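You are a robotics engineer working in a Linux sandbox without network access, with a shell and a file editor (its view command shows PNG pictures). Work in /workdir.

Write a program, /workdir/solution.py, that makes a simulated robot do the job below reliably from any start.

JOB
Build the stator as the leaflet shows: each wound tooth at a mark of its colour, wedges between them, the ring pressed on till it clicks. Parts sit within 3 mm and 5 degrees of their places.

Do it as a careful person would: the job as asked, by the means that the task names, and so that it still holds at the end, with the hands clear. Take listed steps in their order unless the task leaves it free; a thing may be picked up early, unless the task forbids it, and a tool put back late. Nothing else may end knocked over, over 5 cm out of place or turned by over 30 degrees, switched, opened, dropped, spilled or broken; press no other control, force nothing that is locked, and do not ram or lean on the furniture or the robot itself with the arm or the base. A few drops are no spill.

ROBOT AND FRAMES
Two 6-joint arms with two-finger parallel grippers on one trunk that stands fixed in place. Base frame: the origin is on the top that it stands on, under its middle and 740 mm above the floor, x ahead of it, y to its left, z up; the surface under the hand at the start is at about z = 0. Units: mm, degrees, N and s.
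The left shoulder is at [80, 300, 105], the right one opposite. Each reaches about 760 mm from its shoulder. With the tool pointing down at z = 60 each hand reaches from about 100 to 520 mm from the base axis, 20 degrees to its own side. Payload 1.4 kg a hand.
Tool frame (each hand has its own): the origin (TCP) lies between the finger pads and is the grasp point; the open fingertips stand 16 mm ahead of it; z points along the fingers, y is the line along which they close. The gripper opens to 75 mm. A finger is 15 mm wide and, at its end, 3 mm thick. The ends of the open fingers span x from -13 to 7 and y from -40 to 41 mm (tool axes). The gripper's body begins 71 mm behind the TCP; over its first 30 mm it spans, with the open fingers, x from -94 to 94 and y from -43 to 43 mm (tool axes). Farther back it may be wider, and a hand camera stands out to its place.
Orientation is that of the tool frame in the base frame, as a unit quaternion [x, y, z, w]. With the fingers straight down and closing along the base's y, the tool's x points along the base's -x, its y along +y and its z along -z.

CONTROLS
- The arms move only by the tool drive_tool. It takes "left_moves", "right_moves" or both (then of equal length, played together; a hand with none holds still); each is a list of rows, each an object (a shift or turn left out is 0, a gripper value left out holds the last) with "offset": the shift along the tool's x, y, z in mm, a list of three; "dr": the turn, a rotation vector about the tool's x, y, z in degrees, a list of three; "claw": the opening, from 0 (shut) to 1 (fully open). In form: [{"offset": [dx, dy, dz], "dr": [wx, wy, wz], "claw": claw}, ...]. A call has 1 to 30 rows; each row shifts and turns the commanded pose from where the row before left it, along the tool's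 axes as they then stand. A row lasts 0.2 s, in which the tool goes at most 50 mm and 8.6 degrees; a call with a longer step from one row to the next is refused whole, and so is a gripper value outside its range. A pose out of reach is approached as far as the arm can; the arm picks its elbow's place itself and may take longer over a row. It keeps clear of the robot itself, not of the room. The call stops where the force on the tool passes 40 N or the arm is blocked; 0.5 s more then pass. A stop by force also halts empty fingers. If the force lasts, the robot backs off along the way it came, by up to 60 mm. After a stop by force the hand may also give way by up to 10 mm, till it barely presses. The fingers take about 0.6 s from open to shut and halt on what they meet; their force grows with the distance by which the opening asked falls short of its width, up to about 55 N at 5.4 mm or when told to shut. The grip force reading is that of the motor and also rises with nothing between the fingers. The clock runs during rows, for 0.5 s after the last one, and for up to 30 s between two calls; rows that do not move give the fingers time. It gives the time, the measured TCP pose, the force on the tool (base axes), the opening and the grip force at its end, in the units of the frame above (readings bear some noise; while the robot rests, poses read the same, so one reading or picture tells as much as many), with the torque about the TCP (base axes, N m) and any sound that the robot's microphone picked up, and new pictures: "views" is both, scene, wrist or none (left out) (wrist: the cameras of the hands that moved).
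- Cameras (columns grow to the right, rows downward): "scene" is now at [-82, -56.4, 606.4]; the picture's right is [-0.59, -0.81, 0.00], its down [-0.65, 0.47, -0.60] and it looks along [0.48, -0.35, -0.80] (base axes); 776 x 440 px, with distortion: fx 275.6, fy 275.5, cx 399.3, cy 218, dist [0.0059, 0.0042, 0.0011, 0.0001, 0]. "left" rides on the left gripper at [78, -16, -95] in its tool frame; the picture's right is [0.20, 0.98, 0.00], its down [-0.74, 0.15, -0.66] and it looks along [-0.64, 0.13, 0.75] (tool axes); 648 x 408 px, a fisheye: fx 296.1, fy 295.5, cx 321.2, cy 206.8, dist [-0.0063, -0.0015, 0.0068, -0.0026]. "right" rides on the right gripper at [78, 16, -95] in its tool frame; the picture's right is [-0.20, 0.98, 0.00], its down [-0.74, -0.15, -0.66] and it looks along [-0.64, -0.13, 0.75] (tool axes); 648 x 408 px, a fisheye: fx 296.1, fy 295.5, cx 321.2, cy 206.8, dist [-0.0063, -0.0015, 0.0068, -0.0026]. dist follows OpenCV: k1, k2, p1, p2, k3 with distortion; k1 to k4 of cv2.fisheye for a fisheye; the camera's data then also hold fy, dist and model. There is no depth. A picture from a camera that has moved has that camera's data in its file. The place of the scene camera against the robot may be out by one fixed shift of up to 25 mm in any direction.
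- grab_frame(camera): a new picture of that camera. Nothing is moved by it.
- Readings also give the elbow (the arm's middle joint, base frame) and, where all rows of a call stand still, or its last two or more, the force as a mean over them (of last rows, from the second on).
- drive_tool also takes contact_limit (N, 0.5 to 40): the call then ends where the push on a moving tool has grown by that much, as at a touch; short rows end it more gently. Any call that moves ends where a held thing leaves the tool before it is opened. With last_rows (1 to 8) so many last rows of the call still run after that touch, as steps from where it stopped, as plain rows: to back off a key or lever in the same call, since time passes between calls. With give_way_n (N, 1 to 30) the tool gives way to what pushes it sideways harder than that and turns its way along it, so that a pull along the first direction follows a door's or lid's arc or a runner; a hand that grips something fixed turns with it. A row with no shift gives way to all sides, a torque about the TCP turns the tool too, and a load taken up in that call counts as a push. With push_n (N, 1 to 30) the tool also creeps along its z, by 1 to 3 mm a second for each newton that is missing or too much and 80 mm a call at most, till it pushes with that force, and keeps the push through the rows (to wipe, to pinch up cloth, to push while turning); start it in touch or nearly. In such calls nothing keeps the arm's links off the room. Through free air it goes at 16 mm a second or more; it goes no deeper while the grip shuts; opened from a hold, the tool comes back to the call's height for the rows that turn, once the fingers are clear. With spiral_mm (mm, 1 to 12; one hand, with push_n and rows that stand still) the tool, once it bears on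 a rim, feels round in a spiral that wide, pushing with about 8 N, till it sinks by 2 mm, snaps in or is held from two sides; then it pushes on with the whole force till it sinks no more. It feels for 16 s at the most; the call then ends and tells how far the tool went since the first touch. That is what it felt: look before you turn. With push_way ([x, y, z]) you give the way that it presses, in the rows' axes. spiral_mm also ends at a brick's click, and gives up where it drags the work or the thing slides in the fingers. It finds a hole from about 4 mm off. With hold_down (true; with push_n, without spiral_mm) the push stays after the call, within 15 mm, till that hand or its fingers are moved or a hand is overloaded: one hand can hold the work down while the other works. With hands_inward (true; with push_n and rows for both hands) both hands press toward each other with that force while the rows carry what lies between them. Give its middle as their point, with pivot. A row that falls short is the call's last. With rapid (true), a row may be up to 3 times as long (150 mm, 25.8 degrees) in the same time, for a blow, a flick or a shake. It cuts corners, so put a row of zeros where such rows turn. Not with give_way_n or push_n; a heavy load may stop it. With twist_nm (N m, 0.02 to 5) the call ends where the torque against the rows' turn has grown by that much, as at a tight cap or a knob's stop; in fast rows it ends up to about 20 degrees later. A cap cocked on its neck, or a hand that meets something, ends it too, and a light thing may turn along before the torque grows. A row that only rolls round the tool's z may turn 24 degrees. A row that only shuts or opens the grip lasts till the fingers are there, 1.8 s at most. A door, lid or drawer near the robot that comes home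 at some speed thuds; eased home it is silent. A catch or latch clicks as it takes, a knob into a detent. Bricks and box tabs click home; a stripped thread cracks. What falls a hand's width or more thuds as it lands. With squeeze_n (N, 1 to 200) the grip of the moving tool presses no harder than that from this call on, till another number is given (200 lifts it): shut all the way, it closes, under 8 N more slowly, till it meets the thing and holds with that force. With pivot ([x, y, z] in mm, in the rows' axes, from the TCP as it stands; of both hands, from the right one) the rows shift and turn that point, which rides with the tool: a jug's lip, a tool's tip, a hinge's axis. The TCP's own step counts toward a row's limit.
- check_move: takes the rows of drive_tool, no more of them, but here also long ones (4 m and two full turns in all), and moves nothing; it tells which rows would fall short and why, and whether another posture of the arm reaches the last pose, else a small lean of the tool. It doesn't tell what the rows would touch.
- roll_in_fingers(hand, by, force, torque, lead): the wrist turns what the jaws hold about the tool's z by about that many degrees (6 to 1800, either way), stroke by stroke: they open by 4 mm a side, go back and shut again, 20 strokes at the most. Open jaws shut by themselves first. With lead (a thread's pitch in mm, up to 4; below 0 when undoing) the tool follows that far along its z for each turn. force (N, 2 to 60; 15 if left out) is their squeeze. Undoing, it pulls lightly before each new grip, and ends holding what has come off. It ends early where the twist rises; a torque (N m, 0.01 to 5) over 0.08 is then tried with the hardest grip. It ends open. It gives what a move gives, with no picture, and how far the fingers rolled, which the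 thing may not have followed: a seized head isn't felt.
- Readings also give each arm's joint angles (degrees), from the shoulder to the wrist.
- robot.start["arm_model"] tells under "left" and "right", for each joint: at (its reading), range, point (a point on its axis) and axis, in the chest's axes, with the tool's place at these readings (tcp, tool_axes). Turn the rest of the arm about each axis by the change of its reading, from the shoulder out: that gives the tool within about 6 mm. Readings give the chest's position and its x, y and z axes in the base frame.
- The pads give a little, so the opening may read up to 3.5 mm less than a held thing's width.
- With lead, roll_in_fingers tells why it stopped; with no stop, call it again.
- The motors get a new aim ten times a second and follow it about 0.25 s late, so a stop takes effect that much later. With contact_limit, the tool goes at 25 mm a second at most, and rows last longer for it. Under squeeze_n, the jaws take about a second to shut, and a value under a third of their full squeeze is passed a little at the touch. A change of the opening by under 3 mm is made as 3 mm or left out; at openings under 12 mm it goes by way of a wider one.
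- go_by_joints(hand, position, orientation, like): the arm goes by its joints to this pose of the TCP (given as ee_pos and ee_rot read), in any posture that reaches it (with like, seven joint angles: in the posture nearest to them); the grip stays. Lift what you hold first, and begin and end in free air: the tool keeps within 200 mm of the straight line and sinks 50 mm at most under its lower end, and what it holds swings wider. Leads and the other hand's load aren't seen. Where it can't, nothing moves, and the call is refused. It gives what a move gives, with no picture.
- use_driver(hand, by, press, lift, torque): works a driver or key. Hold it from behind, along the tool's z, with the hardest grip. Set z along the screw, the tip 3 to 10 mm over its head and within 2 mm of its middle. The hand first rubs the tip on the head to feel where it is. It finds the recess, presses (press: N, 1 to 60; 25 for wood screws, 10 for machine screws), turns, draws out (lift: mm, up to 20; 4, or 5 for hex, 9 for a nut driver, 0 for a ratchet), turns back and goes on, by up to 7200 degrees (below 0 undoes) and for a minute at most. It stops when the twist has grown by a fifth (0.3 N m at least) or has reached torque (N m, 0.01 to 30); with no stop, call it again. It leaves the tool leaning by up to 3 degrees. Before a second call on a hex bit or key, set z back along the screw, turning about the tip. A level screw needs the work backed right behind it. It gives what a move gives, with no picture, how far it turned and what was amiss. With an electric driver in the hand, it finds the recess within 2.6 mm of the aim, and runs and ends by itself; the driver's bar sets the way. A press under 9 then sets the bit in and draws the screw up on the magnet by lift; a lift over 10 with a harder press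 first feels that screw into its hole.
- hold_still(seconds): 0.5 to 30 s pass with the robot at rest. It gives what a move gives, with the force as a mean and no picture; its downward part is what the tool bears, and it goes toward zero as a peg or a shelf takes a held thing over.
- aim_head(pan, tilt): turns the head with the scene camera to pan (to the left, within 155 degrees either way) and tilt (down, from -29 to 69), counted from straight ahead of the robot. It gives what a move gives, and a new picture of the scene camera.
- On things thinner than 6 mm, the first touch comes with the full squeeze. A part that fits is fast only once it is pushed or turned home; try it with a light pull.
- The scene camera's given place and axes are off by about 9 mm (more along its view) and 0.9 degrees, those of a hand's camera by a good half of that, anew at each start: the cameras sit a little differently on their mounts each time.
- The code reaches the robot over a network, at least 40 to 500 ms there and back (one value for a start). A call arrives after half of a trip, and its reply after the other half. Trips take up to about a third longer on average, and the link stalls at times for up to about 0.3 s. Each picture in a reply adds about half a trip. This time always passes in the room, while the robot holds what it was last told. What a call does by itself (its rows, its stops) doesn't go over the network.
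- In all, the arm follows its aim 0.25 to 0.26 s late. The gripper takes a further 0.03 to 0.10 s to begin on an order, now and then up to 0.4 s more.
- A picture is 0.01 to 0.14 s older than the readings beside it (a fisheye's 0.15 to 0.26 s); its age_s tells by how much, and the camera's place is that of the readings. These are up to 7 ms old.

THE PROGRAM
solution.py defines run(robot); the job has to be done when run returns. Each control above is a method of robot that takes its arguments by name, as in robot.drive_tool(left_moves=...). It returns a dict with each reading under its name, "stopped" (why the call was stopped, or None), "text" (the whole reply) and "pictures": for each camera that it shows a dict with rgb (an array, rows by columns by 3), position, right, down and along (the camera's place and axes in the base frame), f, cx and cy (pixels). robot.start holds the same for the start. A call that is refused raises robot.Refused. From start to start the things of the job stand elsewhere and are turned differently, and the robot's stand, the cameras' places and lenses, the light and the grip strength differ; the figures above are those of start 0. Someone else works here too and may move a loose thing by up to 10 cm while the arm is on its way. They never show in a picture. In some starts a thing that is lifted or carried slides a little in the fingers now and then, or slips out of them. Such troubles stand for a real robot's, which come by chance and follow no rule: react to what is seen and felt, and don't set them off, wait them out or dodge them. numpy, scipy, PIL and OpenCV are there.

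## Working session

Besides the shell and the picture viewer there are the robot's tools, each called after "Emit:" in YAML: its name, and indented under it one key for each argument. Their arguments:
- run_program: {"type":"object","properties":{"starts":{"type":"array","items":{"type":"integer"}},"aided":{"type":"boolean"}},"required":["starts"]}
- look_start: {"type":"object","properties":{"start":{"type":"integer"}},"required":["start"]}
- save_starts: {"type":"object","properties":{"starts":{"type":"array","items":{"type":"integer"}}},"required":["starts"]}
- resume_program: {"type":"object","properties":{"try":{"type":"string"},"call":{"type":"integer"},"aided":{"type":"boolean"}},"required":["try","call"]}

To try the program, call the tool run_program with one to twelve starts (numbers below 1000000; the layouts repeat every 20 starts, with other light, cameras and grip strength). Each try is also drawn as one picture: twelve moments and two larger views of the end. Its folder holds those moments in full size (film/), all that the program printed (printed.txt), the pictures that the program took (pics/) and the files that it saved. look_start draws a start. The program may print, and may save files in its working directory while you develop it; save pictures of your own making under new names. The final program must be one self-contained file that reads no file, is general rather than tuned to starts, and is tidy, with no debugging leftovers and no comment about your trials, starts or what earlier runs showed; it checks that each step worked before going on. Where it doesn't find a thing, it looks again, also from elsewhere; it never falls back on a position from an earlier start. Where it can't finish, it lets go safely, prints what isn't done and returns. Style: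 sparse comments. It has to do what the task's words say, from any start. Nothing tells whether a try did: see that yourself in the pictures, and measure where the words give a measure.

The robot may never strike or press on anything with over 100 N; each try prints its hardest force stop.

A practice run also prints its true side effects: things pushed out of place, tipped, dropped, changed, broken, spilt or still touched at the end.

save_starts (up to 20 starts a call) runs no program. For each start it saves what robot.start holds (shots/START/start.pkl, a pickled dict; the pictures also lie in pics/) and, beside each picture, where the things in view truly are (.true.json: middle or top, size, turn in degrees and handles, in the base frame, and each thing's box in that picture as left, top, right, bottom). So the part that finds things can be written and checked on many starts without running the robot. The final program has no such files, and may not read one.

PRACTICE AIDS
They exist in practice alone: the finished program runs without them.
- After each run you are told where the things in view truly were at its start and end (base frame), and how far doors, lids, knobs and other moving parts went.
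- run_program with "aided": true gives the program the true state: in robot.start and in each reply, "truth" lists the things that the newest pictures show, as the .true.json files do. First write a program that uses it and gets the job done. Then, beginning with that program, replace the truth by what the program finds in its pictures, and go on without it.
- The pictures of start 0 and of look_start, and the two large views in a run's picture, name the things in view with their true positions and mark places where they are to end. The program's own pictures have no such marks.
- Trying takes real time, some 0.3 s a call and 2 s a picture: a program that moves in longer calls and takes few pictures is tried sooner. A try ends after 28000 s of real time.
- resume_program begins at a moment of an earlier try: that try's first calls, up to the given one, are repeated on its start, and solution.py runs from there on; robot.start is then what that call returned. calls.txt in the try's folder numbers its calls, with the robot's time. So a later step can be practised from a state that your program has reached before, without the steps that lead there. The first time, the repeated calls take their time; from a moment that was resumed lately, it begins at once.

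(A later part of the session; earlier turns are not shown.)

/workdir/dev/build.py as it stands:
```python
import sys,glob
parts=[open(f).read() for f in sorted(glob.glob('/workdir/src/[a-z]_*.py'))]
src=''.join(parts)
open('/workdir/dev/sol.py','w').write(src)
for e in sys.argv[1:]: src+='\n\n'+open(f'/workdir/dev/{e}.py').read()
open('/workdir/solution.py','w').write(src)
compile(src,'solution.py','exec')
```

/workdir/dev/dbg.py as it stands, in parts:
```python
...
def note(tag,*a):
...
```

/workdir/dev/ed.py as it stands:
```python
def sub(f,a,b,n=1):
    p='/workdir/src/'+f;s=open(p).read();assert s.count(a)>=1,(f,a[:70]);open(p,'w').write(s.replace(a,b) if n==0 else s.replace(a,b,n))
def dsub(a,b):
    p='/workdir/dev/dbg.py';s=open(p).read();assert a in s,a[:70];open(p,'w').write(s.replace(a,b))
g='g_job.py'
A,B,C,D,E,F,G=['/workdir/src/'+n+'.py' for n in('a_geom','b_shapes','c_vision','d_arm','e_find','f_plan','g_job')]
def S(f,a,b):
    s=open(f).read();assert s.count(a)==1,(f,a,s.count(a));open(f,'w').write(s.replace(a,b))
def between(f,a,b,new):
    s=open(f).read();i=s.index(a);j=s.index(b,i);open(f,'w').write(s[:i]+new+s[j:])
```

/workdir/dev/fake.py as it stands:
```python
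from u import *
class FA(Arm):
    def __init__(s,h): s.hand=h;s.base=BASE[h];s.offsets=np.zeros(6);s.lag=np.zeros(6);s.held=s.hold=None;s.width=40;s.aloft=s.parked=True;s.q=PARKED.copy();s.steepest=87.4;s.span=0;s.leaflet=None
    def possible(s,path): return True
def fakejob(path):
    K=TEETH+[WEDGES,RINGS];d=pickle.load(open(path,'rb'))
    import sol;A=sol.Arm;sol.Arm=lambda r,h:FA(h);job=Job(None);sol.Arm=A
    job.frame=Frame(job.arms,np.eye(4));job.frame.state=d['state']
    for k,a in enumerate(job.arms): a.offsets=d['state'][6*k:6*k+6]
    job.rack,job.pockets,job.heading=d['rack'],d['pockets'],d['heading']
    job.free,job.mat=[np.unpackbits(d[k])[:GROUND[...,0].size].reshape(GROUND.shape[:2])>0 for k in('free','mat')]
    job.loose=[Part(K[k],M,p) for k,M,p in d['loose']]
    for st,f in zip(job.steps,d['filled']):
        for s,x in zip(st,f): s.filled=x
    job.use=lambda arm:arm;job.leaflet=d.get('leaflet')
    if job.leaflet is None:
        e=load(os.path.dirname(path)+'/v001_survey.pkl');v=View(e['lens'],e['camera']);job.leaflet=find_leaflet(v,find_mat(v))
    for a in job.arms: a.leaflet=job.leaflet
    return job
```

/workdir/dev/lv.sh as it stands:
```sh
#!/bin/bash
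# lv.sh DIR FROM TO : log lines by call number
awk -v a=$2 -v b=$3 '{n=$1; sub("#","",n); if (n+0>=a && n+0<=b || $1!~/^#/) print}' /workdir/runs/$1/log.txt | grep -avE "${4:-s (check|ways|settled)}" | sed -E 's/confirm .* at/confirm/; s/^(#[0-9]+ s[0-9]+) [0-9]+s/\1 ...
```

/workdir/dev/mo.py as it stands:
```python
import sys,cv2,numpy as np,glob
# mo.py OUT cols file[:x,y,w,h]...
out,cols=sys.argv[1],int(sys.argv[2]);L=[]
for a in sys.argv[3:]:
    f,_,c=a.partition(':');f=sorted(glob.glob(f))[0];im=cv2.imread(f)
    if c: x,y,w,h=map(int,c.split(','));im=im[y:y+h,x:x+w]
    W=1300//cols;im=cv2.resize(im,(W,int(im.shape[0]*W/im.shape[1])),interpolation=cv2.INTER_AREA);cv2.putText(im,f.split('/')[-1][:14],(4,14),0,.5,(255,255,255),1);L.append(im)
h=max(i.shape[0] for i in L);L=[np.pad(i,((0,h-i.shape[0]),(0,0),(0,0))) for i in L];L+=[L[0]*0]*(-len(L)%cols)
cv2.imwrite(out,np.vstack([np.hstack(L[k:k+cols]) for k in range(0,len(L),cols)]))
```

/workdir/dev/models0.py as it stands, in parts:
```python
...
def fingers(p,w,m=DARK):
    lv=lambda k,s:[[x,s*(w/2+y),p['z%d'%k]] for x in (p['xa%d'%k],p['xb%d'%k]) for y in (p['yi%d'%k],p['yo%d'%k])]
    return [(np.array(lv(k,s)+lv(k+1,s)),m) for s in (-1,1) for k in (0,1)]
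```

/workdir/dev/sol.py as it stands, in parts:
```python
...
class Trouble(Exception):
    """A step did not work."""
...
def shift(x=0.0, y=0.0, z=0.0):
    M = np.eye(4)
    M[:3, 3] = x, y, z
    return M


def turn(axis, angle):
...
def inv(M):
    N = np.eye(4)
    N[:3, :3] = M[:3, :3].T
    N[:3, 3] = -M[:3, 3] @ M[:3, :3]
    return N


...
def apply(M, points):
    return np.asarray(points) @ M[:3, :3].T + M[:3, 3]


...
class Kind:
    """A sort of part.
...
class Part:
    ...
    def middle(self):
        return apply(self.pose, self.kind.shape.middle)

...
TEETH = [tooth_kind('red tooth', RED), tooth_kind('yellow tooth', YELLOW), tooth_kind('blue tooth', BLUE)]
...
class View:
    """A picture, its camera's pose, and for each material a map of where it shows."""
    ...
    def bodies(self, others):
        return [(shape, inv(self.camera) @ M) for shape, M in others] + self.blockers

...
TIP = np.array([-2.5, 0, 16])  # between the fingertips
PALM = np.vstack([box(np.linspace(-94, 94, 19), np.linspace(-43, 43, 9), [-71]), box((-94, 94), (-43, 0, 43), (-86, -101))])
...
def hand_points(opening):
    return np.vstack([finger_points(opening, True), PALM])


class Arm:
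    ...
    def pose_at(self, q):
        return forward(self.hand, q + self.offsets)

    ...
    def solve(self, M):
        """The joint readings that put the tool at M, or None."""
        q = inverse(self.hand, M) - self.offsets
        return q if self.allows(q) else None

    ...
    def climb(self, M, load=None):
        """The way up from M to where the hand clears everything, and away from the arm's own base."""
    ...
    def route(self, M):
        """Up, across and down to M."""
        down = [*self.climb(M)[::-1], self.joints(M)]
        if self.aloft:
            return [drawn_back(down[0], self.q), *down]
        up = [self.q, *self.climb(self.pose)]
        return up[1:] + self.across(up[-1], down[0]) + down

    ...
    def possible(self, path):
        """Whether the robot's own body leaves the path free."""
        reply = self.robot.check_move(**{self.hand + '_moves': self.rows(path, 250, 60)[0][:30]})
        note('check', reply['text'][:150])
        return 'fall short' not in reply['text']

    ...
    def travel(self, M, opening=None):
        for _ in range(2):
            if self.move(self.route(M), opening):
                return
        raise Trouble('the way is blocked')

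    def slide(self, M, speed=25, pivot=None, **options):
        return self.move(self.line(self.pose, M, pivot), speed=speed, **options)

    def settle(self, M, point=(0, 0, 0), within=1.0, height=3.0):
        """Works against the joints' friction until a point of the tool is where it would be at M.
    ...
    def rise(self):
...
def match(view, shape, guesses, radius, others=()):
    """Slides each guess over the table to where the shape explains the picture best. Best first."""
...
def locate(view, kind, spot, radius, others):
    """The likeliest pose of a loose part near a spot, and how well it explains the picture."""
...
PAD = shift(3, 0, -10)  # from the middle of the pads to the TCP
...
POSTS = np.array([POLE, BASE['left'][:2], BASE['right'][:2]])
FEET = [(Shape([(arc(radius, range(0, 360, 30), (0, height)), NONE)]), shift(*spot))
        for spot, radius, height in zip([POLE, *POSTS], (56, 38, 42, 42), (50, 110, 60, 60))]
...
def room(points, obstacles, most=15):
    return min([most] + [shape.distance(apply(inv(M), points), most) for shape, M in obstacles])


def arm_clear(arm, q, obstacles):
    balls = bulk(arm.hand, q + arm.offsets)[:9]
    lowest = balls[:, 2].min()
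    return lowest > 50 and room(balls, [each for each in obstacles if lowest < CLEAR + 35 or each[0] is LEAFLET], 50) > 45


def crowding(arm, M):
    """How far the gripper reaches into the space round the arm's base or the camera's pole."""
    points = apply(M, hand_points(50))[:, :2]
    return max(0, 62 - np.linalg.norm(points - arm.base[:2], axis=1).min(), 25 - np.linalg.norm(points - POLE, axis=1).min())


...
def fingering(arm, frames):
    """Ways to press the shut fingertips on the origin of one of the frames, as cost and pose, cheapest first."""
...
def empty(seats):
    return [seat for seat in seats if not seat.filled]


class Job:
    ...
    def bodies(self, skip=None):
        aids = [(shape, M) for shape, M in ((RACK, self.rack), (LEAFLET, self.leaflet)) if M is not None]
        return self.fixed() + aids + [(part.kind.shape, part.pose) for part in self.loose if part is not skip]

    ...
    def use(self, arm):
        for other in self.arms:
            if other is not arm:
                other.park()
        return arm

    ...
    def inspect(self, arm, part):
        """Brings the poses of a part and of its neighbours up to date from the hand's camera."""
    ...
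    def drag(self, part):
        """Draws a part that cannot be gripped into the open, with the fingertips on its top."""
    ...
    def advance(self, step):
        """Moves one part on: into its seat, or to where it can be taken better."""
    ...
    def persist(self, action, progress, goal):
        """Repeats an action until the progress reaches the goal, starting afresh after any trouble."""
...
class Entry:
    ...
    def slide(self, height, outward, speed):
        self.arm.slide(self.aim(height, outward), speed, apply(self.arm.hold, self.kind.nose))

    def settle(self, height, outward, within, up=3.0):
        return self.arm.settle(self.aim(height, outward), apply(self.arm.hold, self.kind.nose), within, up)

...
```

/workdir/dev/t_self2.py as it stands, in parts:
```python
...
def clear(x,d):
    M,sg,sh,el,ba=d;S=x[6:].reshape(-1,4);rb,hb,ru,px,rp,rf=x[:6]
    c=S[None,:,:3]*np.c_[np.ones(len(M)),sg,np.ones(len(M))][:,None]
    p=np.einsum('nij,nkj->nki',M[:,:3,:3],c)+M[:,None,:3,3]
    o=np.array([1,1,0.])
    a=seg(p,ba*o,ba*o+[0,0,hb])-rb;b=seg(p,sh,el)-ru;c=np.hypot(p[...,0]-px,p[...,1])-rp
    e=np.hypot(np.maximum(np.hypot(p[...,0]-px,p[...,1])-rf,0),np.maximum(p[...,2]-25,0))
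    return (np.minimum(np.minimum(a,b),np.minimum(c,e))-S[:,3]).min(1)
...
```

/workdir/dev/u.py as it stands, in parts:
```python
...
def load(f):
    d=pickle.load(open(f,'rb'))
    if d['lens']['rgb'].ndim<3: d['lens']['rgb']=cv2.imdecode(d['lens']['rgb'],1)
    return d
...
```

```bash
cd /workdir/dev; python - <<'EOF'
from ed import *
between(G,'    def drag(self, part):','    def advance(self','''    def shove(self, part):
        """Pushes a part that cannot be gripped into the open, with the shut fingers."""
        arm, start, _ = self.sweep(part, self.arms)
        self.use(arm).travel(arm.pose_at(arm.climb(start)[-1]), 60)
        self.inspect(arm, part)
        arm, start, end = self.sweep(part, [arm])
        arm.travel(arm.pose_at(arm.climb(start)[-1]), 0)
        arm.slide(shift(z=30) @ start, 15, TIP)
        arm.settle(shift(z=30) @ start, TIP, 2)
        arm.slide(start, 8, TIP)
        note('shove', start[:3, 3], end[:3, 3], apply(arm.pose, TIP) - apply(start, TIP), arm.reply[arm.hand + '_ft_force'])
        arm.slide(end, 8, TIP)
        note('shove', apply(arm.pose, TIP) - apply(end, TIP), arm.reply[arm.hand + '_ft_force'])
        arm.slide(shift(*(start - end)[:3, 3] / 5) @ end, 8, TIP)
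        arm.rise()
        self.loose = []

    def sweep(self, part, arms):
        """An arm, and the poses between which its fingertips push a part clear."""
        obstacles, corners, found = self.bodies(part) + FEET, apply(part.pose, part.kind.shape.corners), []
        for heading, arm in itertools.product(range(0, 360, 30), arms):
            frame = shift(*part.middle[:2], min(14, part.middle[2])) @ turn('z', heading)
            way = frame[:3, 0] * 70
            merit = (sum(room(corners + way * share, obstacles, 40) for share in (0.2, 0.5, 0.8)) / 3
                     + min(distance_matrix([(part.middle + way)[:2]], POSTS).min(), 200) / 3)
            behind = frame @ shift(apply(inv(frame), corners)[:, 0].min() - 14)
            frames = [behind @ turn('x', side) @ turn('y', lean) @ turn('z', yaw)
                      for side in (0, 25, -25) for lean in (0, -20) for yaw in (90, -90)]
            found += [(cost + crowding(arm, tool) - merit, arm, tool, shift(*way) @ tool) for cost, tool in fingering(arm, frames)]
        for _, arm, start, end in sorted(found, key=lambda each: each[0]):
            path = [arm.solve(M) for M in (start, (start + end) / 2, end)]
            if (all(q is not None and arm_clear(arm, q, self.bodies(part))
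                    and room(apply(arm.pose_at(q), hand_points(0)), obstacles) > 4 for q in path)
                    and room(apply(start, hand_points(0)), [(part.kind.shape, part.pose)]) > 3
                    and self.use(arm).possible(arm.route(start) + path + arm.climb(end))):
                return arm, start, end
        raise Trouble(f'the {part.kind.name} is out of reach')

''')
S(G,"return self.drag(part)","return self.shove(part)")
S(G,"        if top < 50:  # it was last seen from far above","        if top - part.middle[2] < 28:  # a low part was last seen from far above")
S(F,"(56, 38, 42, 42)","(62, 42, 44, 44)")
S(E,'''            worth = match(view, kind.shape, [fit.pose], 0, others)[0][0] * (0.6 + 0.5 * fit.score)
''','''            afloat = np.clip(abs(apply(fit.pose, kind.shape.corners)[:, 2].min()) - 12, 0, 20) / 40
            worth = match(view, kind.shape, [fit.pose], 0, others)[0][0] * (0.6 + 0.5 * fit.score - afloat)
''')
EOF
cd ..; python dev/build.py dbg x_few res
```

```text
(no output)
```

Emit:
resume_program:
  try: "044_start138"
  call: 998
  aided: true

```text
start 138: the program ran to its end; ended at 1685 s after 868 calls; force stops 1, the hardest at 52 N; side effects: none; picture: runs/047_start138/film.png
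truly, at the start (base frame, mm): red wound tooth middle [391.0, 89.0, 34.0], turned 73.0 degrees; yellow wound tooth middle [126.0, -103.0, 34.0], turned 73.0 degrees; blue wound tooth middle [344.0, 11.0, 34.0], turned 33.0 degrees; red wound tooth middle [162.0, -42.0, 34.0], turned 72.0 degrees; yellow wound tooth middle [130.0, 24.0, 34.0], turned 35.0 degrees; blue wound tooth middle [151.0, 105.0, 34.0], turned 141.0 degrees; red wound tooth middle [235.0, -123.0, 34.0], turned 42.0 degrees; yellow wound tooth middle [209.0, 12.0, 34.0], turned 65.0 degrees; blue wound tooth middle [280.0, -16.0, 34.0], turned 49.0 degrees; cream spacer wedge middle [347.0, -355.0, 45.0], turned -73.0 degrees; cream spacer wedge middle [363.0, -404.0, 45.0], turned -73.0 degrees; cream spacer wedge middle [378.0, -454.0, 45.0], turned -73.0 degrees; cream spacer wedge middle [386.0, -343.0, 45.0], turned -73.0 degrees; cream spacer wedge middle [401.0, -392.0, 45.0], turned -73.0 degrees; cream spacer wedge middle [417.0, -442.0, 45.0], turned -73.0 degrees; cream spacer wedge middle [424.0, -331.0, 45.0], turned -73.0 degrees
truly, at the end (base frame, mm): red wound tooth middle [491.0, -161.0, 42.0], turned -13.0 degrees; yellow wound tooth middle [49.0, -62.0, 19.0], turned 106.0 degrees; blue wound tooth middle [344.0, 11.0, 34.0], turned 33.0 degrees; red wound tooth middle [394.0, -187.0, 42.0], turned -137.0 degrees; yellow wound tooth middle [488.0, -121.0, 42.0], turned 27.0 degrees; blue wound tooth middle [153.0, 109.0, 34.0], turned 140.0 degrees; red wound tooth middle [419.0, -89.0, 42.0], turned 102.0 degrees; yellow wound tooth middle [387.0, -112.0, 42.0], turned 143.0 degrees; blue wound tooth middle [280.0, -16.0, 34.0], turned 49.0 degrees; cream spacer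 wedge middle [347.0, -355.0, 45.0], turned -73.0 degrees; cream spacer wedge middle [363.0, -404.0, 45.0], turned -73.0 degrees; cream spacer wedge middle [378.0, -454.0, 45.0], turned -73.0 degrees; cream spacer wedge middle [386.0, -343.0, 45.0], turned -73.0 degrees; cream spacer wedge middle [401.0, -392.0, 45.0], turned -73.0 degrees; cream spacer wedge middle [417.0, -442.0, 45.0], turned -73.0 degrees; cream spacer wedge middle [424.0, -331.0, 45.0], turned -73.0 degrees
Not done: 1 x yellow tooth to set, 3 x blue tooth to set, 9 x wedge to set, 1 x ring to set, the ring to press home; no way to bring a yellow tooth to its place.
```

```bash
cd /workdir; dev/lv.sh 047_start138 0 9999 "s (check|ways|search|settled)" 150 | head -60
```

```text
#160 s0 plan yellow tooth [50.5 -61.2] right w42 cost 14.4 roll -29 tilt 49 -> table
#162 s1 inspect 0.42 [42.1 -63.6 21.1] yaw 97 tilt 90 up [-0.8 -0.7] moved 10 TRUE [50.0 -67.0 19.0] 90
#164 s1 plan yellow tooth [42.1 -63.6] right w35 cost 7.5 roll 85 tilt 41 -> table
#167 s2 inspect 0.38 [46.0 -54.2 32.3] yaw 97 tilt 89 up [-0.7 -0.7] moved 15 TRUE [50.0 -67.0 19.0] 90
#168 s2 plan yellow tooth [46.0 -54.2] right w35 cost 12.9 roll 86 tilt 42 -> table
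#170 s3 closer 0.37 0.79 [-0.7 3.6 -0.5 0.3]
   #172 stopped in row 4 (right hand): the force on the tool passed its limit at 52 N (the readings are from after the stop); the commanded pose is no
#175 s4 trouble a finger has landed on the yellow tooth @[58.3 -51.5 43.5]
#179 s5 survey yel[49.2 -56.6]L rin[686.0 -142.9] blu[152.7 111.1] blu[280.8 -12.5] blu[343.9 14.0] rack [405.2 -387.7]
#290 s5 plan yellow tooth [49.2 -56.6] right w42 cost 40.2 roll -53 tilt 48 -> table
#292 s6 inspect 0.38 [44.6 -56.5 21.9] yaw 110 tilt 87 up [-0.8 -0.7] moved 7 TRUE [49.0 -62.0 19.0] 90
#321 s6 trouble no way to bring a yellow tooth to its place @
#322 s7 survey yel[49.2 -56.6]L rin[686.0 -143.0] blu[152.7 111.1] blu[280.8 -12.4] blu[343.8 14.0] rack [405.2 -387.7]
#326 s8 inspect 0.41 [32.9 -54.3 14.8] yaw -74 tilt 90 up [0.2 -1.0] moved 17 TRUE [49.0 -62.0 19.0] 90
#327 s9 trouble the yellow tooth is out of reach @[74.9 -12.7 111.4]
#329 s10 survey yel[49.3 -56.6]L rin[686.1 -143.0] blu[152.9 111.0] blu[280.8 -12.5] blu[343.9 14.0] rack [405.4 -387.8]
#484 s25 trouble no way to bring a yellow tooth to its place @
#485 s26 survey yel[49.2 -56.7]L rin[686.2 -143.0] blu[152.7 111.1] blu[343.9 14.0] blu[280.8 -12.5] rack [405.3 -387.8]
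#635 s41 plan yellow tooth [49.2 -56.7] right w42 cost 39.9 roll -54 tilt 48 -> table
#637 s42 inspect 0.38 [44.6 -56.5 21.5] yaw 110 tilt 87 up [-0.8 -0.7] moved 7 TRUE [49.0 -62.0 19.0] 90
#666 s42 trouble no way to bring a yellow tooth to its place @
#667 s43 survey yel[49.3 -56.7]L rin[686.0 -143.0] blu[152.9 111.0] blu[280.9 -12.6] blu[343.9 14.0] rack [405.4 -387.8]
#708 s59 inspect 0.45 [36.4 -54.0 15.1] yaw -73 tilt 91 up [0.2 -1.0] moved 13 TRUE [49.0 -62.0 19.0] 90
#709 s60 trouble the yellow tooth is out of reach @[75.7 -15.1 109.5]
#711 s61 survey yel[49.2 -56.7]L rin[686.0 -143.0] blu[152.7 111.1] blu[343.8 14.0] blu[280.8 -12.4] rack [405.4 -387.8]
#867 s76 trouble no way to bring a yellow tooth to its place @
#868 s76 end filled [3, 2, 0, 0, 0] clicked False t 1668 teeth in 5
```

```bash
cd /workdir/runs/047_start138; python ../../dev/mo.py /workdir/dev/a.png 2 s001_*.jpg s002_*.jpg s004_*.jpg s008_*.jpg
```

```text
(no output)
```

View /workdir/dev/a.png

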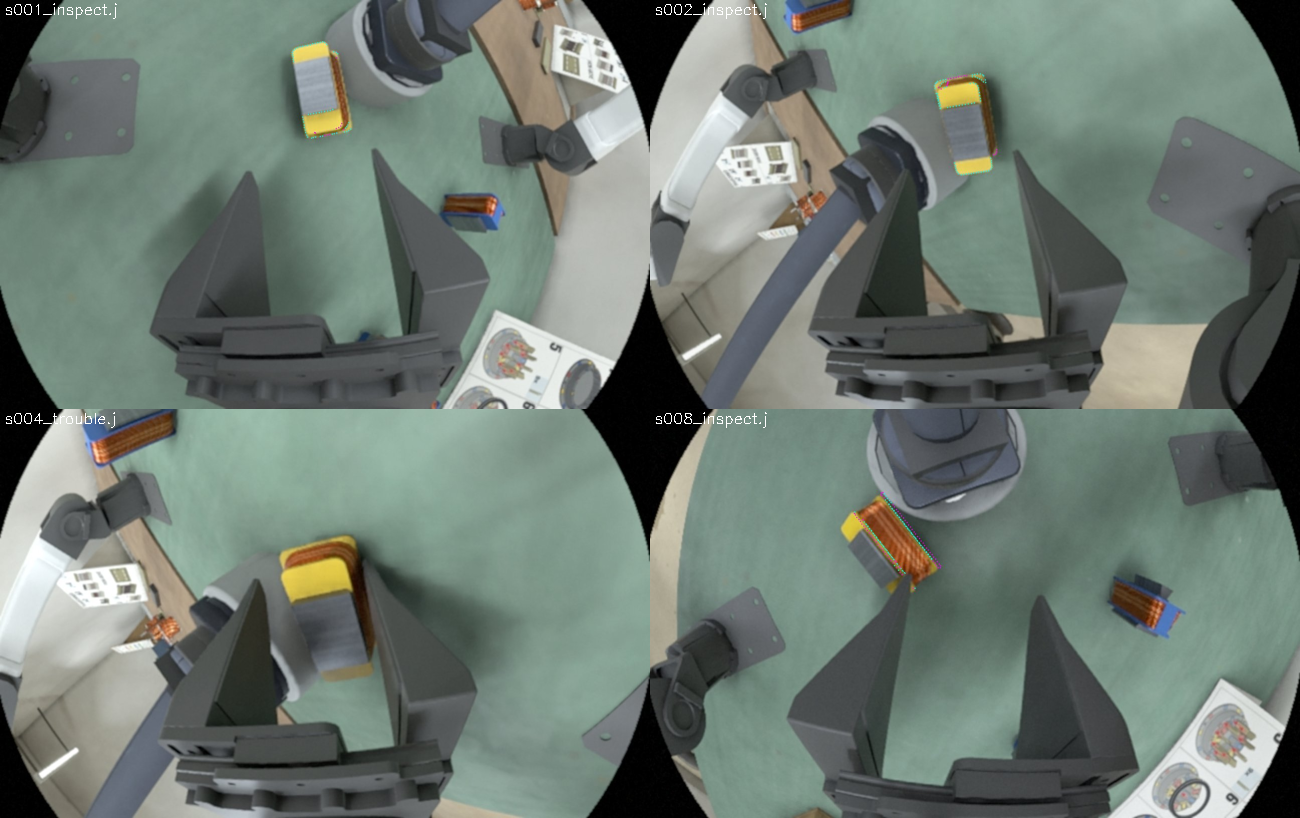

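```bash
cd /workdir/dev; python - <<'EOF'
from ed import *
S(F,'''    found = []
    grips = [grip''','''    found, floor = [], max(0, apply(part.pose, part.kind.shape.corners)[:, 2].min())
    grips = [grip''')
S(F,"max(0, 1.5 - apply(pads @ PAD","max(0, floor + 1.5 - apply(pads @ PAD")
S(F,"apply(tool, PALM)[:, 2].min() < 8:","apply(tool, PALM)[:, 2].min() < floor + 8:")
EOF
cd ..; python dev/build.py; cd dev; cat > t.py <<'EOF'
from fake import *
job=fakejob('../runs/047_start138/state_322.pkl');part=job.parts(TEETH[1])[0]
e=load('../runs/047_start138/v008_inspect.pkl');v=View(e['lens'],e['camera'])
for rest in part.kind.rests[1:]:
    K=Kind('x',part.kind.shape,[],[rest]);w,M=locate(v,K,part.middle,35,job.bodies(part));print('%.2f'%w,Part(K,M).middle,M[2,:3])
w,part.pose=locate(v,part.kind,part.middle,35,job.bodies(part));print(part.middle)
obstacles, corners, found = job.bodies(part) + FEET, apply(part.pose, part.kind.shape.corners), []
arm=job.arms[1]
for heading in range(0,360,30):
    frame = shift(*part.middle[:2], min(14, part.middle[2])) @ turn('z', heading);way = frame[:3, 0] * 70
    merit = (sum(room(corners + way * share, obstacles, 40) for share in (0.2, 0.5, 0.8)) / 3+ min(distance_matrix([(part.middle + way)[:2]], POSTS).min(), 200) / 3)
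    behind = frame @ shift(apply(inv(frame), corners)[:, 0].min() - 14)
    frames = [behind @ turn('x', side) @ turn('y', lean) @ turn('z', yaw) for side in (0, 25, -25,40,-40) for lean in (0, -20) for yaw in (90, -90)]
    o=''
    for c,t in fingering(arm,frames):
        path=[arm.solve(M) for M in (t,shift(*way/2)@t,shift(*way)@t)]
        if any(q is None for q in path): o+=' n';continue
        o+=' %d/%d/%d/%d'%(crowding(arm,t),all(arm_clear(arm, q, job.bodies(part)) for q in path),min(room(apply(arm.pose_at(q), hand_points(0)), obstacles) for q in path),room(apply(t, hand_points(0)), [(part.kind.shape, part.pose)]))
    print(heading,'%.0f'%merit,o[:150])
EOF
python t.py
```

```text
0.40 [ 33.01 -54.29  14.92] [ 0.17 -0.99 -0.  ]Traceback (most recent call last):
  File "/workdir/dev/t.py", line 5, in <module>
    K=Kind('x',part.kind.shape,[],[rest]);w,M=locate(v,K,part.middle,35,job.bodies(part));print('%.2f'%w,Part(K,M).middle,M[2,:3])
                                                                                                         ^^^^^^^^^^^^^^^^
  File "/workdir/dev/sol.py", line 259, in middle
    return apply(self.pose, self.kind.shape.middle)
  File "/workdir/dev/sol.py", line 55, in apply
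    return np.asarray(points) @ M[:3, :3].T + M[:3, 3]
                                ~^^^^^^^^
TypeError: 'NoneType' object is not subscriptable
```

```bash
cd /workdir/dev; sed -i "s/print('%.2f'%w,Part(K,M).middle,M\[2,:3\])/M is None or print('%.2f'%w,Part(K,M).middle,M[2,:3])/" t.py; python t.py
```

```text
0.40 [ 33.01 -54.29  14.92] [ 0.17 -0.99 -0.  ]
0.49 [ 34.09 -58.84  18.44] [-0.77 -0.64  0.03]
[ 33.01 -54.29  14.92]
0 45  19/1/-34/7 23/1/-33/10 16/1/-15/9 22/1/-34/8 12/1/-17/11 24/1/-35/10 22/1/-38/10 20/1/-36/7 0/1/-11/10 0/1/-10/11
30 24  21/1/-32/8 6/1/-31/10 2/1/-4/8 21/1/-38/8 0/1/-8/10 8/1/-38/10 20/1/-39/9 0/1/1/8 8/1/-39/10 0/1/2/10
60 2  0/1/-34/9 0/1/-31/11 0/1/-8/10 0/1/-2/10 1/1/-38/8 0/1/-8/11 0/1/-37/10 0/1/-2/10 0/1/-1/10 0/1/-36/7 0/1/-37/10
90 -10  0/1/-19/13 0/1/-34/9 0/1/-24/13 0/1/-18/13 0/1/-22/12 0/1/-31/9 0/1/-16/13 0/1/-35/8 0/1/-21/13 0/1/-19/14 0/1/-17/14 0/1/-24/12 0/0/-17/14 0/1/-36/7
120 -22  0/1/-25/9 0/1/-25/13 0/1/-23/13 0/1/-24/13 0/1/-24/13 0/1/-24/8 0/1/-23/14 0/1/-23/14 0/1/-22/12 0/1/-24/14 0/1/-23/14 0/0/-23/7 0/1/-23/14 0/0/-22/1
150 -16  0/1/-23/9 0/1/-19/11 0/1/-20/11 0/1/-24/8 0/1/-17/11 0/1/-20/11 0/1/-19/10 0/0/-24/7 0/0/-19/11
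180 -3  0/1/-35/8 0/1/-17/9 0/1/-15/8 0/1/-36/8 0/1/-10/9 0/1/-39/9 0/0/-24/10 0/0/-24/9 0/1/-7/8 0/1/-6/9
210 22  11/1/-31/8 0/1/-29/11 0/1/-4/9 10/1/-35/7 0/1/-34/10 0/1/-35/10 0/1/-5/11 n 13/1/-39/7 0/1/2/10 0/1/0/11 0/0/2/11
240 46  19/1/-34/7 n 20/1/-34/12 11/1/-25/9 6/1/-8/7 11/1/0/7 21/1/-37/8 23/1/-39/13 0/1/-10/10 23/1/-36/12 2/1/-3/9 0/1/-1/7 0/1/0/7 21/1/-35/11 0/1/-4/9 0/
270 61  20/1/-21/5 19/1/-39/5 23/1/-39/14 19/1/-26/10 20/1/-22/4 19/1/-30/5 20/1/-18/3 21/1/-37/8 19/1/-25/12 19/1/-34/11 22/1/-39/14 19/0/-19/11 0/1/-20/3 0
300 63  20/1/-32/5 24/1/-33/5 22/1/-36/14 24/1/-36/10 24/1/-31/3 23/1/-28/4 20/1/-24/7 23/1/-39/12 22/0/-24/14 23/1/-39/11 22/0/-24/14 23/1/-29/3 24/1/-23/4 
330 58  19/1/-36/7 22/1/-38/13 20/1/-36/7 20/1/-39/8 23/1/-39/13 24/1/-36/12 22/1/-38/10 19/1/-24/10 21/0/-38/11 12/1/-24/7 13/1/-24/9 n 16/1/-24/10
```

```bash
cd /workdir/dev; python - <<'EOF'
from ed import *
S(E,"        if best[0] > 0.33:\n            break","        if best[0] > 0.33 and rest is kind.rests[0]:\n            break")
between(G,'    def sweep(self, part, arms):','    def advance(self','''    def sweep(self, part, arms):
        """An arm, and the poses between which its fingertips push a part clear."""
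        obstacles, corners, found = self.bodies(part) + FEET, apply(part.pose, part.kind.shape.corners), []
        least = min(0, room(corners, obstacles))  # the part itself shows how far the obstacles are misplaced
        for heading, arm in itertools.product(range(0, 360, 30), arms):
            frame = shift(*part.middle[:2], min(14, part.middle[2])) @ turn('z', heading)
            way = frame[:3, 0] * 70
            merit = (sum(room(corners + way * share, obstacles, 40) for share in (0.2, 0.5, 0.8))
                     + min(distance_matrix([(part.middle + way)[:2]], POSTS).min(), 200)) / 3
            behind = frame @ shift(apply(inv(frame), corners)[:, 0].min() - 14)
            frames = [behind @ turn('x', side) @ turn('y', lean) @ turn('z', yaw)
                      for side in (0, 22, -22, 40, -40) for lean in (0, -20) for yaw in (90, -90)]
            for cost, tool in fingering(arm, frames):
                points = apply(tool, hand_points(0))
                gap = min(room(points + way * share, obstacles) for share in (0, 0.5, 1))
                if gap > least + 3 and room(points, [(part.kind.shape, part.pose)]) > 3:
                    found.append((cost / 2 + crowding(arm, tool) - min(gap, 8) - merit, arm, tool, shift(*way) @ tool))
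        for _, arm, start, end in sorted(found, key=lambda each: each[0]):
            path = [arm.solve(start), arm.solve(end)]
            if (all(q is not None and arm_clear(arm, q, self.bodies(part)) for q in path)
                    and self.use(arm).possible(arm.route(start) + path + arm.climb(end))):
                return arm, start, end
        raise Trouble(f'the {part.kind.name} is out of reach')

''')
S(G,"        arm.slide(tool, 15)\n        if not arm.settle(tool, (0, 0, 10)","        arm.slide(tool, 8 if low else 15)\n        if not arm.settle(tool, (0, 0, 10)")
S(G,"        if top - part.middle[2] < 28:  # a low part was last seen from far above","        low = top - part.middle[2] < 28\n        if low:  # it was last seen from far above")
EOF
cat > x_shove.py <<'EOF'
def build(self):
    step=next(s for s in self.steps if empty(s))
    part=self.parts(step[0].kind)[0]
    self.setbacks=[(part.middle,None)]*2
    self.persist(lambda: self.advance(step), lambda: len(step) - len(empty(step)), len(step))
Job.build=build
PATIENCE=6
EOF
cd ..; python dev/build.py dbg x_shove res
```

```text
(no output)
```

Emit:
resume_program:
  try: "044_start138"
  call: 998
  aided: true

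```text
start 138: the program ran to its end; ended at 1289 s after 161 calls; force stops 1, the hardest at 40 N; side effects: none; picture: runs/048_start138/film.png
truly, at the start (base frame, mm): red wound tooth middle [391.0, 89.0, 34.0], turned 73.0 degrees; yellow wound tooth middle [126.0, -103.0, 34.0], turned 73.0 degrees; blue wound tooth middle [344.0, 11.0, 34.0], turned 33.0 degrees; red wound tooth middle [162.0, -42.0, 34.0], turned 72.0 degrees; yellow wound tooth middle [130.0, 24.0, 34.0], turned 35.0 degrees; blue wound tooth middle [151.0, 105.0, 34.0], turned 141.0 degrees; red wound tooth middle [235.0, -123.0, 34.0], turned 42.0 degrees; yellow wound tooth middle [209.0, 12.0, 34.0], turned 65.0 degrees; blue wound tooth middle [280.0, -16.0, 34.0], turned 49.0 degrees; cream spacer wedge middle [347.0, -355.0, 45.0], turned -73.0 degrees; cream spacer wedge middle [363.0, -404.0, 45.0], turned -73.0 degrees; cream spacer wedge middle [378.0, -454.0, 45.0], turned -73.0 degrees; cream spacer wedge middle [386.0, -343.0, 45.0], turned -73.0 degrees; cream spacer wedge middle [401.0, -392.0, 45.0], turned -73.0 degrees; cream spacer wedge middle [417.0, -442.0, 45.0], turned -73.0 degrees; cream spacer wedge middle [424.0, -331.0, 45.0], turned -73.0 degrees
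truly, at the end (base frame, mm): red wound tooth middle [491.0, -161.0, 42.0], turned -13.0 degrees; yellow wound tooth middle [429.0, -203.0, 42.0], turned -94.0 degrees; blue wound tooth middle [344.0, 11.0, 34.0], turned 33.0 degrees; red wound tooth middle [394.0, -187.0, 42.0], turned -137.0 degrees; yellow wound tooth middle [488.0, -121.0, 42.0], turned 27.0 degrees; blue wound tooth middle [153.0, 109.0, 34.0], turned 140.0 degrees; red wound tooth middle [419.0, -89.0, 42.0], turned 102.0 degrees; yellow wound tooth middle [387.0, -112.0, 42.0], turned 143.0 degrees; blue wound tooth middle [280.0, -16.0, 34.0], turned 49.0 degrees; cream spacer wedge middle [347.0, -355.0, 45.0], turned -73.0 degrees; cream spacer wedge middle [363.0, -404.0, 45.0], turned -73.0 degrees; cream spacer wedge middle [378.0, -454.0, 45.0], turned -73.0 degrees; cream spacer wedge middle [386.0, -343.0, 45.0], turned -73.0 degrees; cream spacer wedge middle [401.0, -392.0, 45.0], turned -73.0 degrees; cream spacer wedge middle [417.0, -442.0, 45.0], turned -73.0 degrees; cream spacer wedge middle [424.0, -331.0, 45.0], turned -73.0 degrees
```

```bash
cd /workdir; dev/lv.sh 048_start138 0 9999 "s (check|ways|search|settled)" 150 | head -60
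```

```text
#6 s1 inspect 0.54 [34.5 -61.3 17.6] yaw 99 tilt 89 up [-0.8 -0.6] moved 16 TRUE [50.0 -67.0 19.0] 90
#13 s1 shove [68.5 -17.9 27.1] [33.5 -78.6 27.1] [-1.6 0.7 1.0] [-0.6 -0.4 0.0]
#14 s1 shove [2.2 0.8 0.0] [-1.3 4.7 0.1]
#18 s2 survey yel[23.0 -101.4]L rin[686.1 -143.1] blu[152.8 111.0] blu[343.8 13.9] blu[280.8 -12.5] rack [405.4 -387.9]
#20 s2 plan yellow tooth [23.0 -101.4] left w38 cost 0.0 roll 63 tilt 36 -> table
#22 s3 inspect 0.59 [7.9 -102.4 19.0] yaw 81 tilt 90 up [-0.8 -0.6] moved 15 TRUE [20.0 -107.0 19.0] 90
#23 s3 plan yellow tooth [7.9 -102.4] left w42 cost 10.0 roll 60 tilt 41 -> table
#25 s4 inspect 0.58 [8.7 -103.8 19.7] yaw 80 tilt 90 up [-0.8 -0.6] moved 2 TRUE [20.0 -107.0 19.0] 90
   #72 left hand out of reach, approached as far as the arm can: row 1 (row 1: joint 4 at its end (1 is at the shoulder); short by 11.0 mm and 0.0 deg
#73 s4 jump [-68.6 45.1 59.0 83.5 -40.7 49.4] [-0.0 -0.1 0.2 0.3 -0.2 -0.1]
   #75 left hand out of reach, approached as far as the arm can: row 5 (row 5: joint 4 at its end (1 is at the shoulder); short by 13.0 mm and 2.0 deg
#76 s4 jump [-68.4 19.8 53.2 85.1 -24.7 39.8] [0.1 -0.0 0.0 0.1 -0.1 -0.0]
#87 s4 plan yellow tooth [8.7 -103.8] right w42 cost 15.8 roll 94 tilt 41 -> table
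#89 s5 inspect 0.35 [16.2 -97.9 22.8] yaw 78 tilt 91 up [-0.8 -0.6] moved 10 TRUE [20.0 -107.0 19.0] 90
#90 s5 plan yellow tooth [16.2 -97.9] right w42 cost 15.7 roll 94 tilt 39 -> table
#92 s6 closer 0.31 0.56 [-3.2 3.3 -2.3 1.7]
#97 s6 grip w 41.0 off [-4.7 -6.5 0.7]
#100 s6 stand [249.0 -187.0] 0.00 50.00
#102 s7 held 0.44 dhold [-0.6 7.5 -0.0 5.0 5.4 -1.1]
   #103 stopped in row 2 (right hand): the force on the tool passed its limit at 40 N (the readings are from after the stop); the commanded pose is no
#108 s7 plan yellow tooth [249.6 -187.0] right w38 cost 0.0 roll 54 tilt 0 -> seat 160
#110 s8 inspect 0.38 [254.4 -199.4 35.2] yaw -4 tilt 0 up [0.0 0.0] moved 13
#111 s8 plan yellow tooth [254.4 -199.4] right w38 cost 0.0 roll 53 tilt 0 -> seat 160
#113 s9 inspect 0.40 [254.7 -199.6 33.7] yaw -5 tilt 0 up [0.0 0.0] moved 2
#114 s9 plan yellow tooth [254.7 -199.6] right w38 cost 0.0 roll 53 tilt 0 -> seat 160
#121 s9 grip w 38.2 off [-0.2 0.4 -0.7]
#124 s10 held 0.74 dhold [6.5 0.1 -0.1 -1.2 0.4 -0.7]
#124 s11 sight 0.74 dhold [6.5 0.1 -0.1 -1.2 0.4 -0.7] H 0.94 dH [-4.6 1.5 -1.0]
#130 s12 sight 0.73 dhold [-0.2 -0.3 -0.5 -0.2 -0.0 0.8] H 0.91 dH [-2.6 0.9 -0.6]
#133 s12 down depth 2.5 of 19.9 nose [-0.4 -0.5] rot [1.2 0.4 -0.0] F [3.7 0.2 5.7]
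   #134 the right tool went since the first touch: [0.2, -0.7, 0.2]
#134 s12 down depth 3.1 of 19.9 nose [2.0 0.5] rot [0.4 0.9 0.9] F [1.7 2.1 8.7]
#136 s13 sight 0.75 dhold [0.1 0.3 0.1 0.4 -0.1 -0.0] H 0.92 dH [-2.3 1.1 -0.8]
#140 s14 sight 0.71 dhold [-0.0 -0.0 -0.0 0.1 -0.0 0.1] H 0.89 dH [-4.1 0.1 -0.3]
#147 s14 down depth 3.4 of 20.0 nose [0.3 4.4] rot [1.5 0.3 -0.2] F [3.0 0.9 9.0]
   #148 the right tool went since the first touch: [0.5, -0.4, 0.1]
#148 s14 down depth 3.6 of 20.0 nose [-0.1 4.5] rot [1.4 0.9 -1.2] F [2.1 1.8 8.8]
#150 s15 sight 0.73 dhold [0.1 -0.1 0.7 -0.0 -0.1 -0.2] H 0.91 dH [-2.3 2.1 -0.9]
#154 s16 sight 0.70 dhold [-0.2 -0.2 -0.7 -0.4 0.3 0.2] H 0.91 dH [-4.2 0.0 -1.1]
#156 s16 down depth 14.4 of 19.8 nose [-1.7 0.3] rot [0.3 0.1 0.1] F [4.7 1.2 4.4]
#159 s17 confirm [0.3 0.3 -1.1 -0.1 -0.2 1.5] TRUE r nan z 42.0 dyaw 2 tilt 180
#160 s17 end filled [3, 3, 0, 0, 0] clicked False t 1285 teeth in 6
```

```bash
cd /workdir/dev; python - <<'EOF'
from ed import *
S(G,"+ min(distance_matrix([(part.middle + way)[:2]], POSTS).min(), 200)) / 3","+ min(distance_matrix([(part.middle + way)[:2]], POSTS).min(), 200) + min(part.middle[0] + way[0], 120)) / 3")
S(G,'''        arm.slide(shift(z=6) @ there @ inv(arm.hold), 15)
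        arm.slide(shift(z=-6) @ there @ inv(arm.hold), 5)
''','''        tool = there @ inv(arm.hold)
        arm.slide(shift(z=max(-6, 2 - apply(tool, PALM)[:, 2].min())) @ tool, 6)
''')
S(F,'''    swings = (0,) if plain else (0, 10, -10, 20, -20, 30, -30, 42, -42) if upright else (50, -50, 56, -56, 62, -62, 90, -90)
''','''    swings = {0: 0} if plain else {0: 0, 10: 2, 20: 4, 30: 6, 42: 8} if upright else {50: 0, 56: 3, 62: 8, 90: 0}
''')
S(F,'''itertools.product(part.kind.twins, grips, (0, 180), swings):''','''itertools.product(
            part.kind.twins, grips, (0, 180), sorted({*swings, *(-swing for swing in swings)})):''')
S(F,"(abs(swing) / 5 if upright else 0)","swings[abs(swing)]")
EOF
cd ..; python dev/build.py dbg
```

```text
(no output)
```

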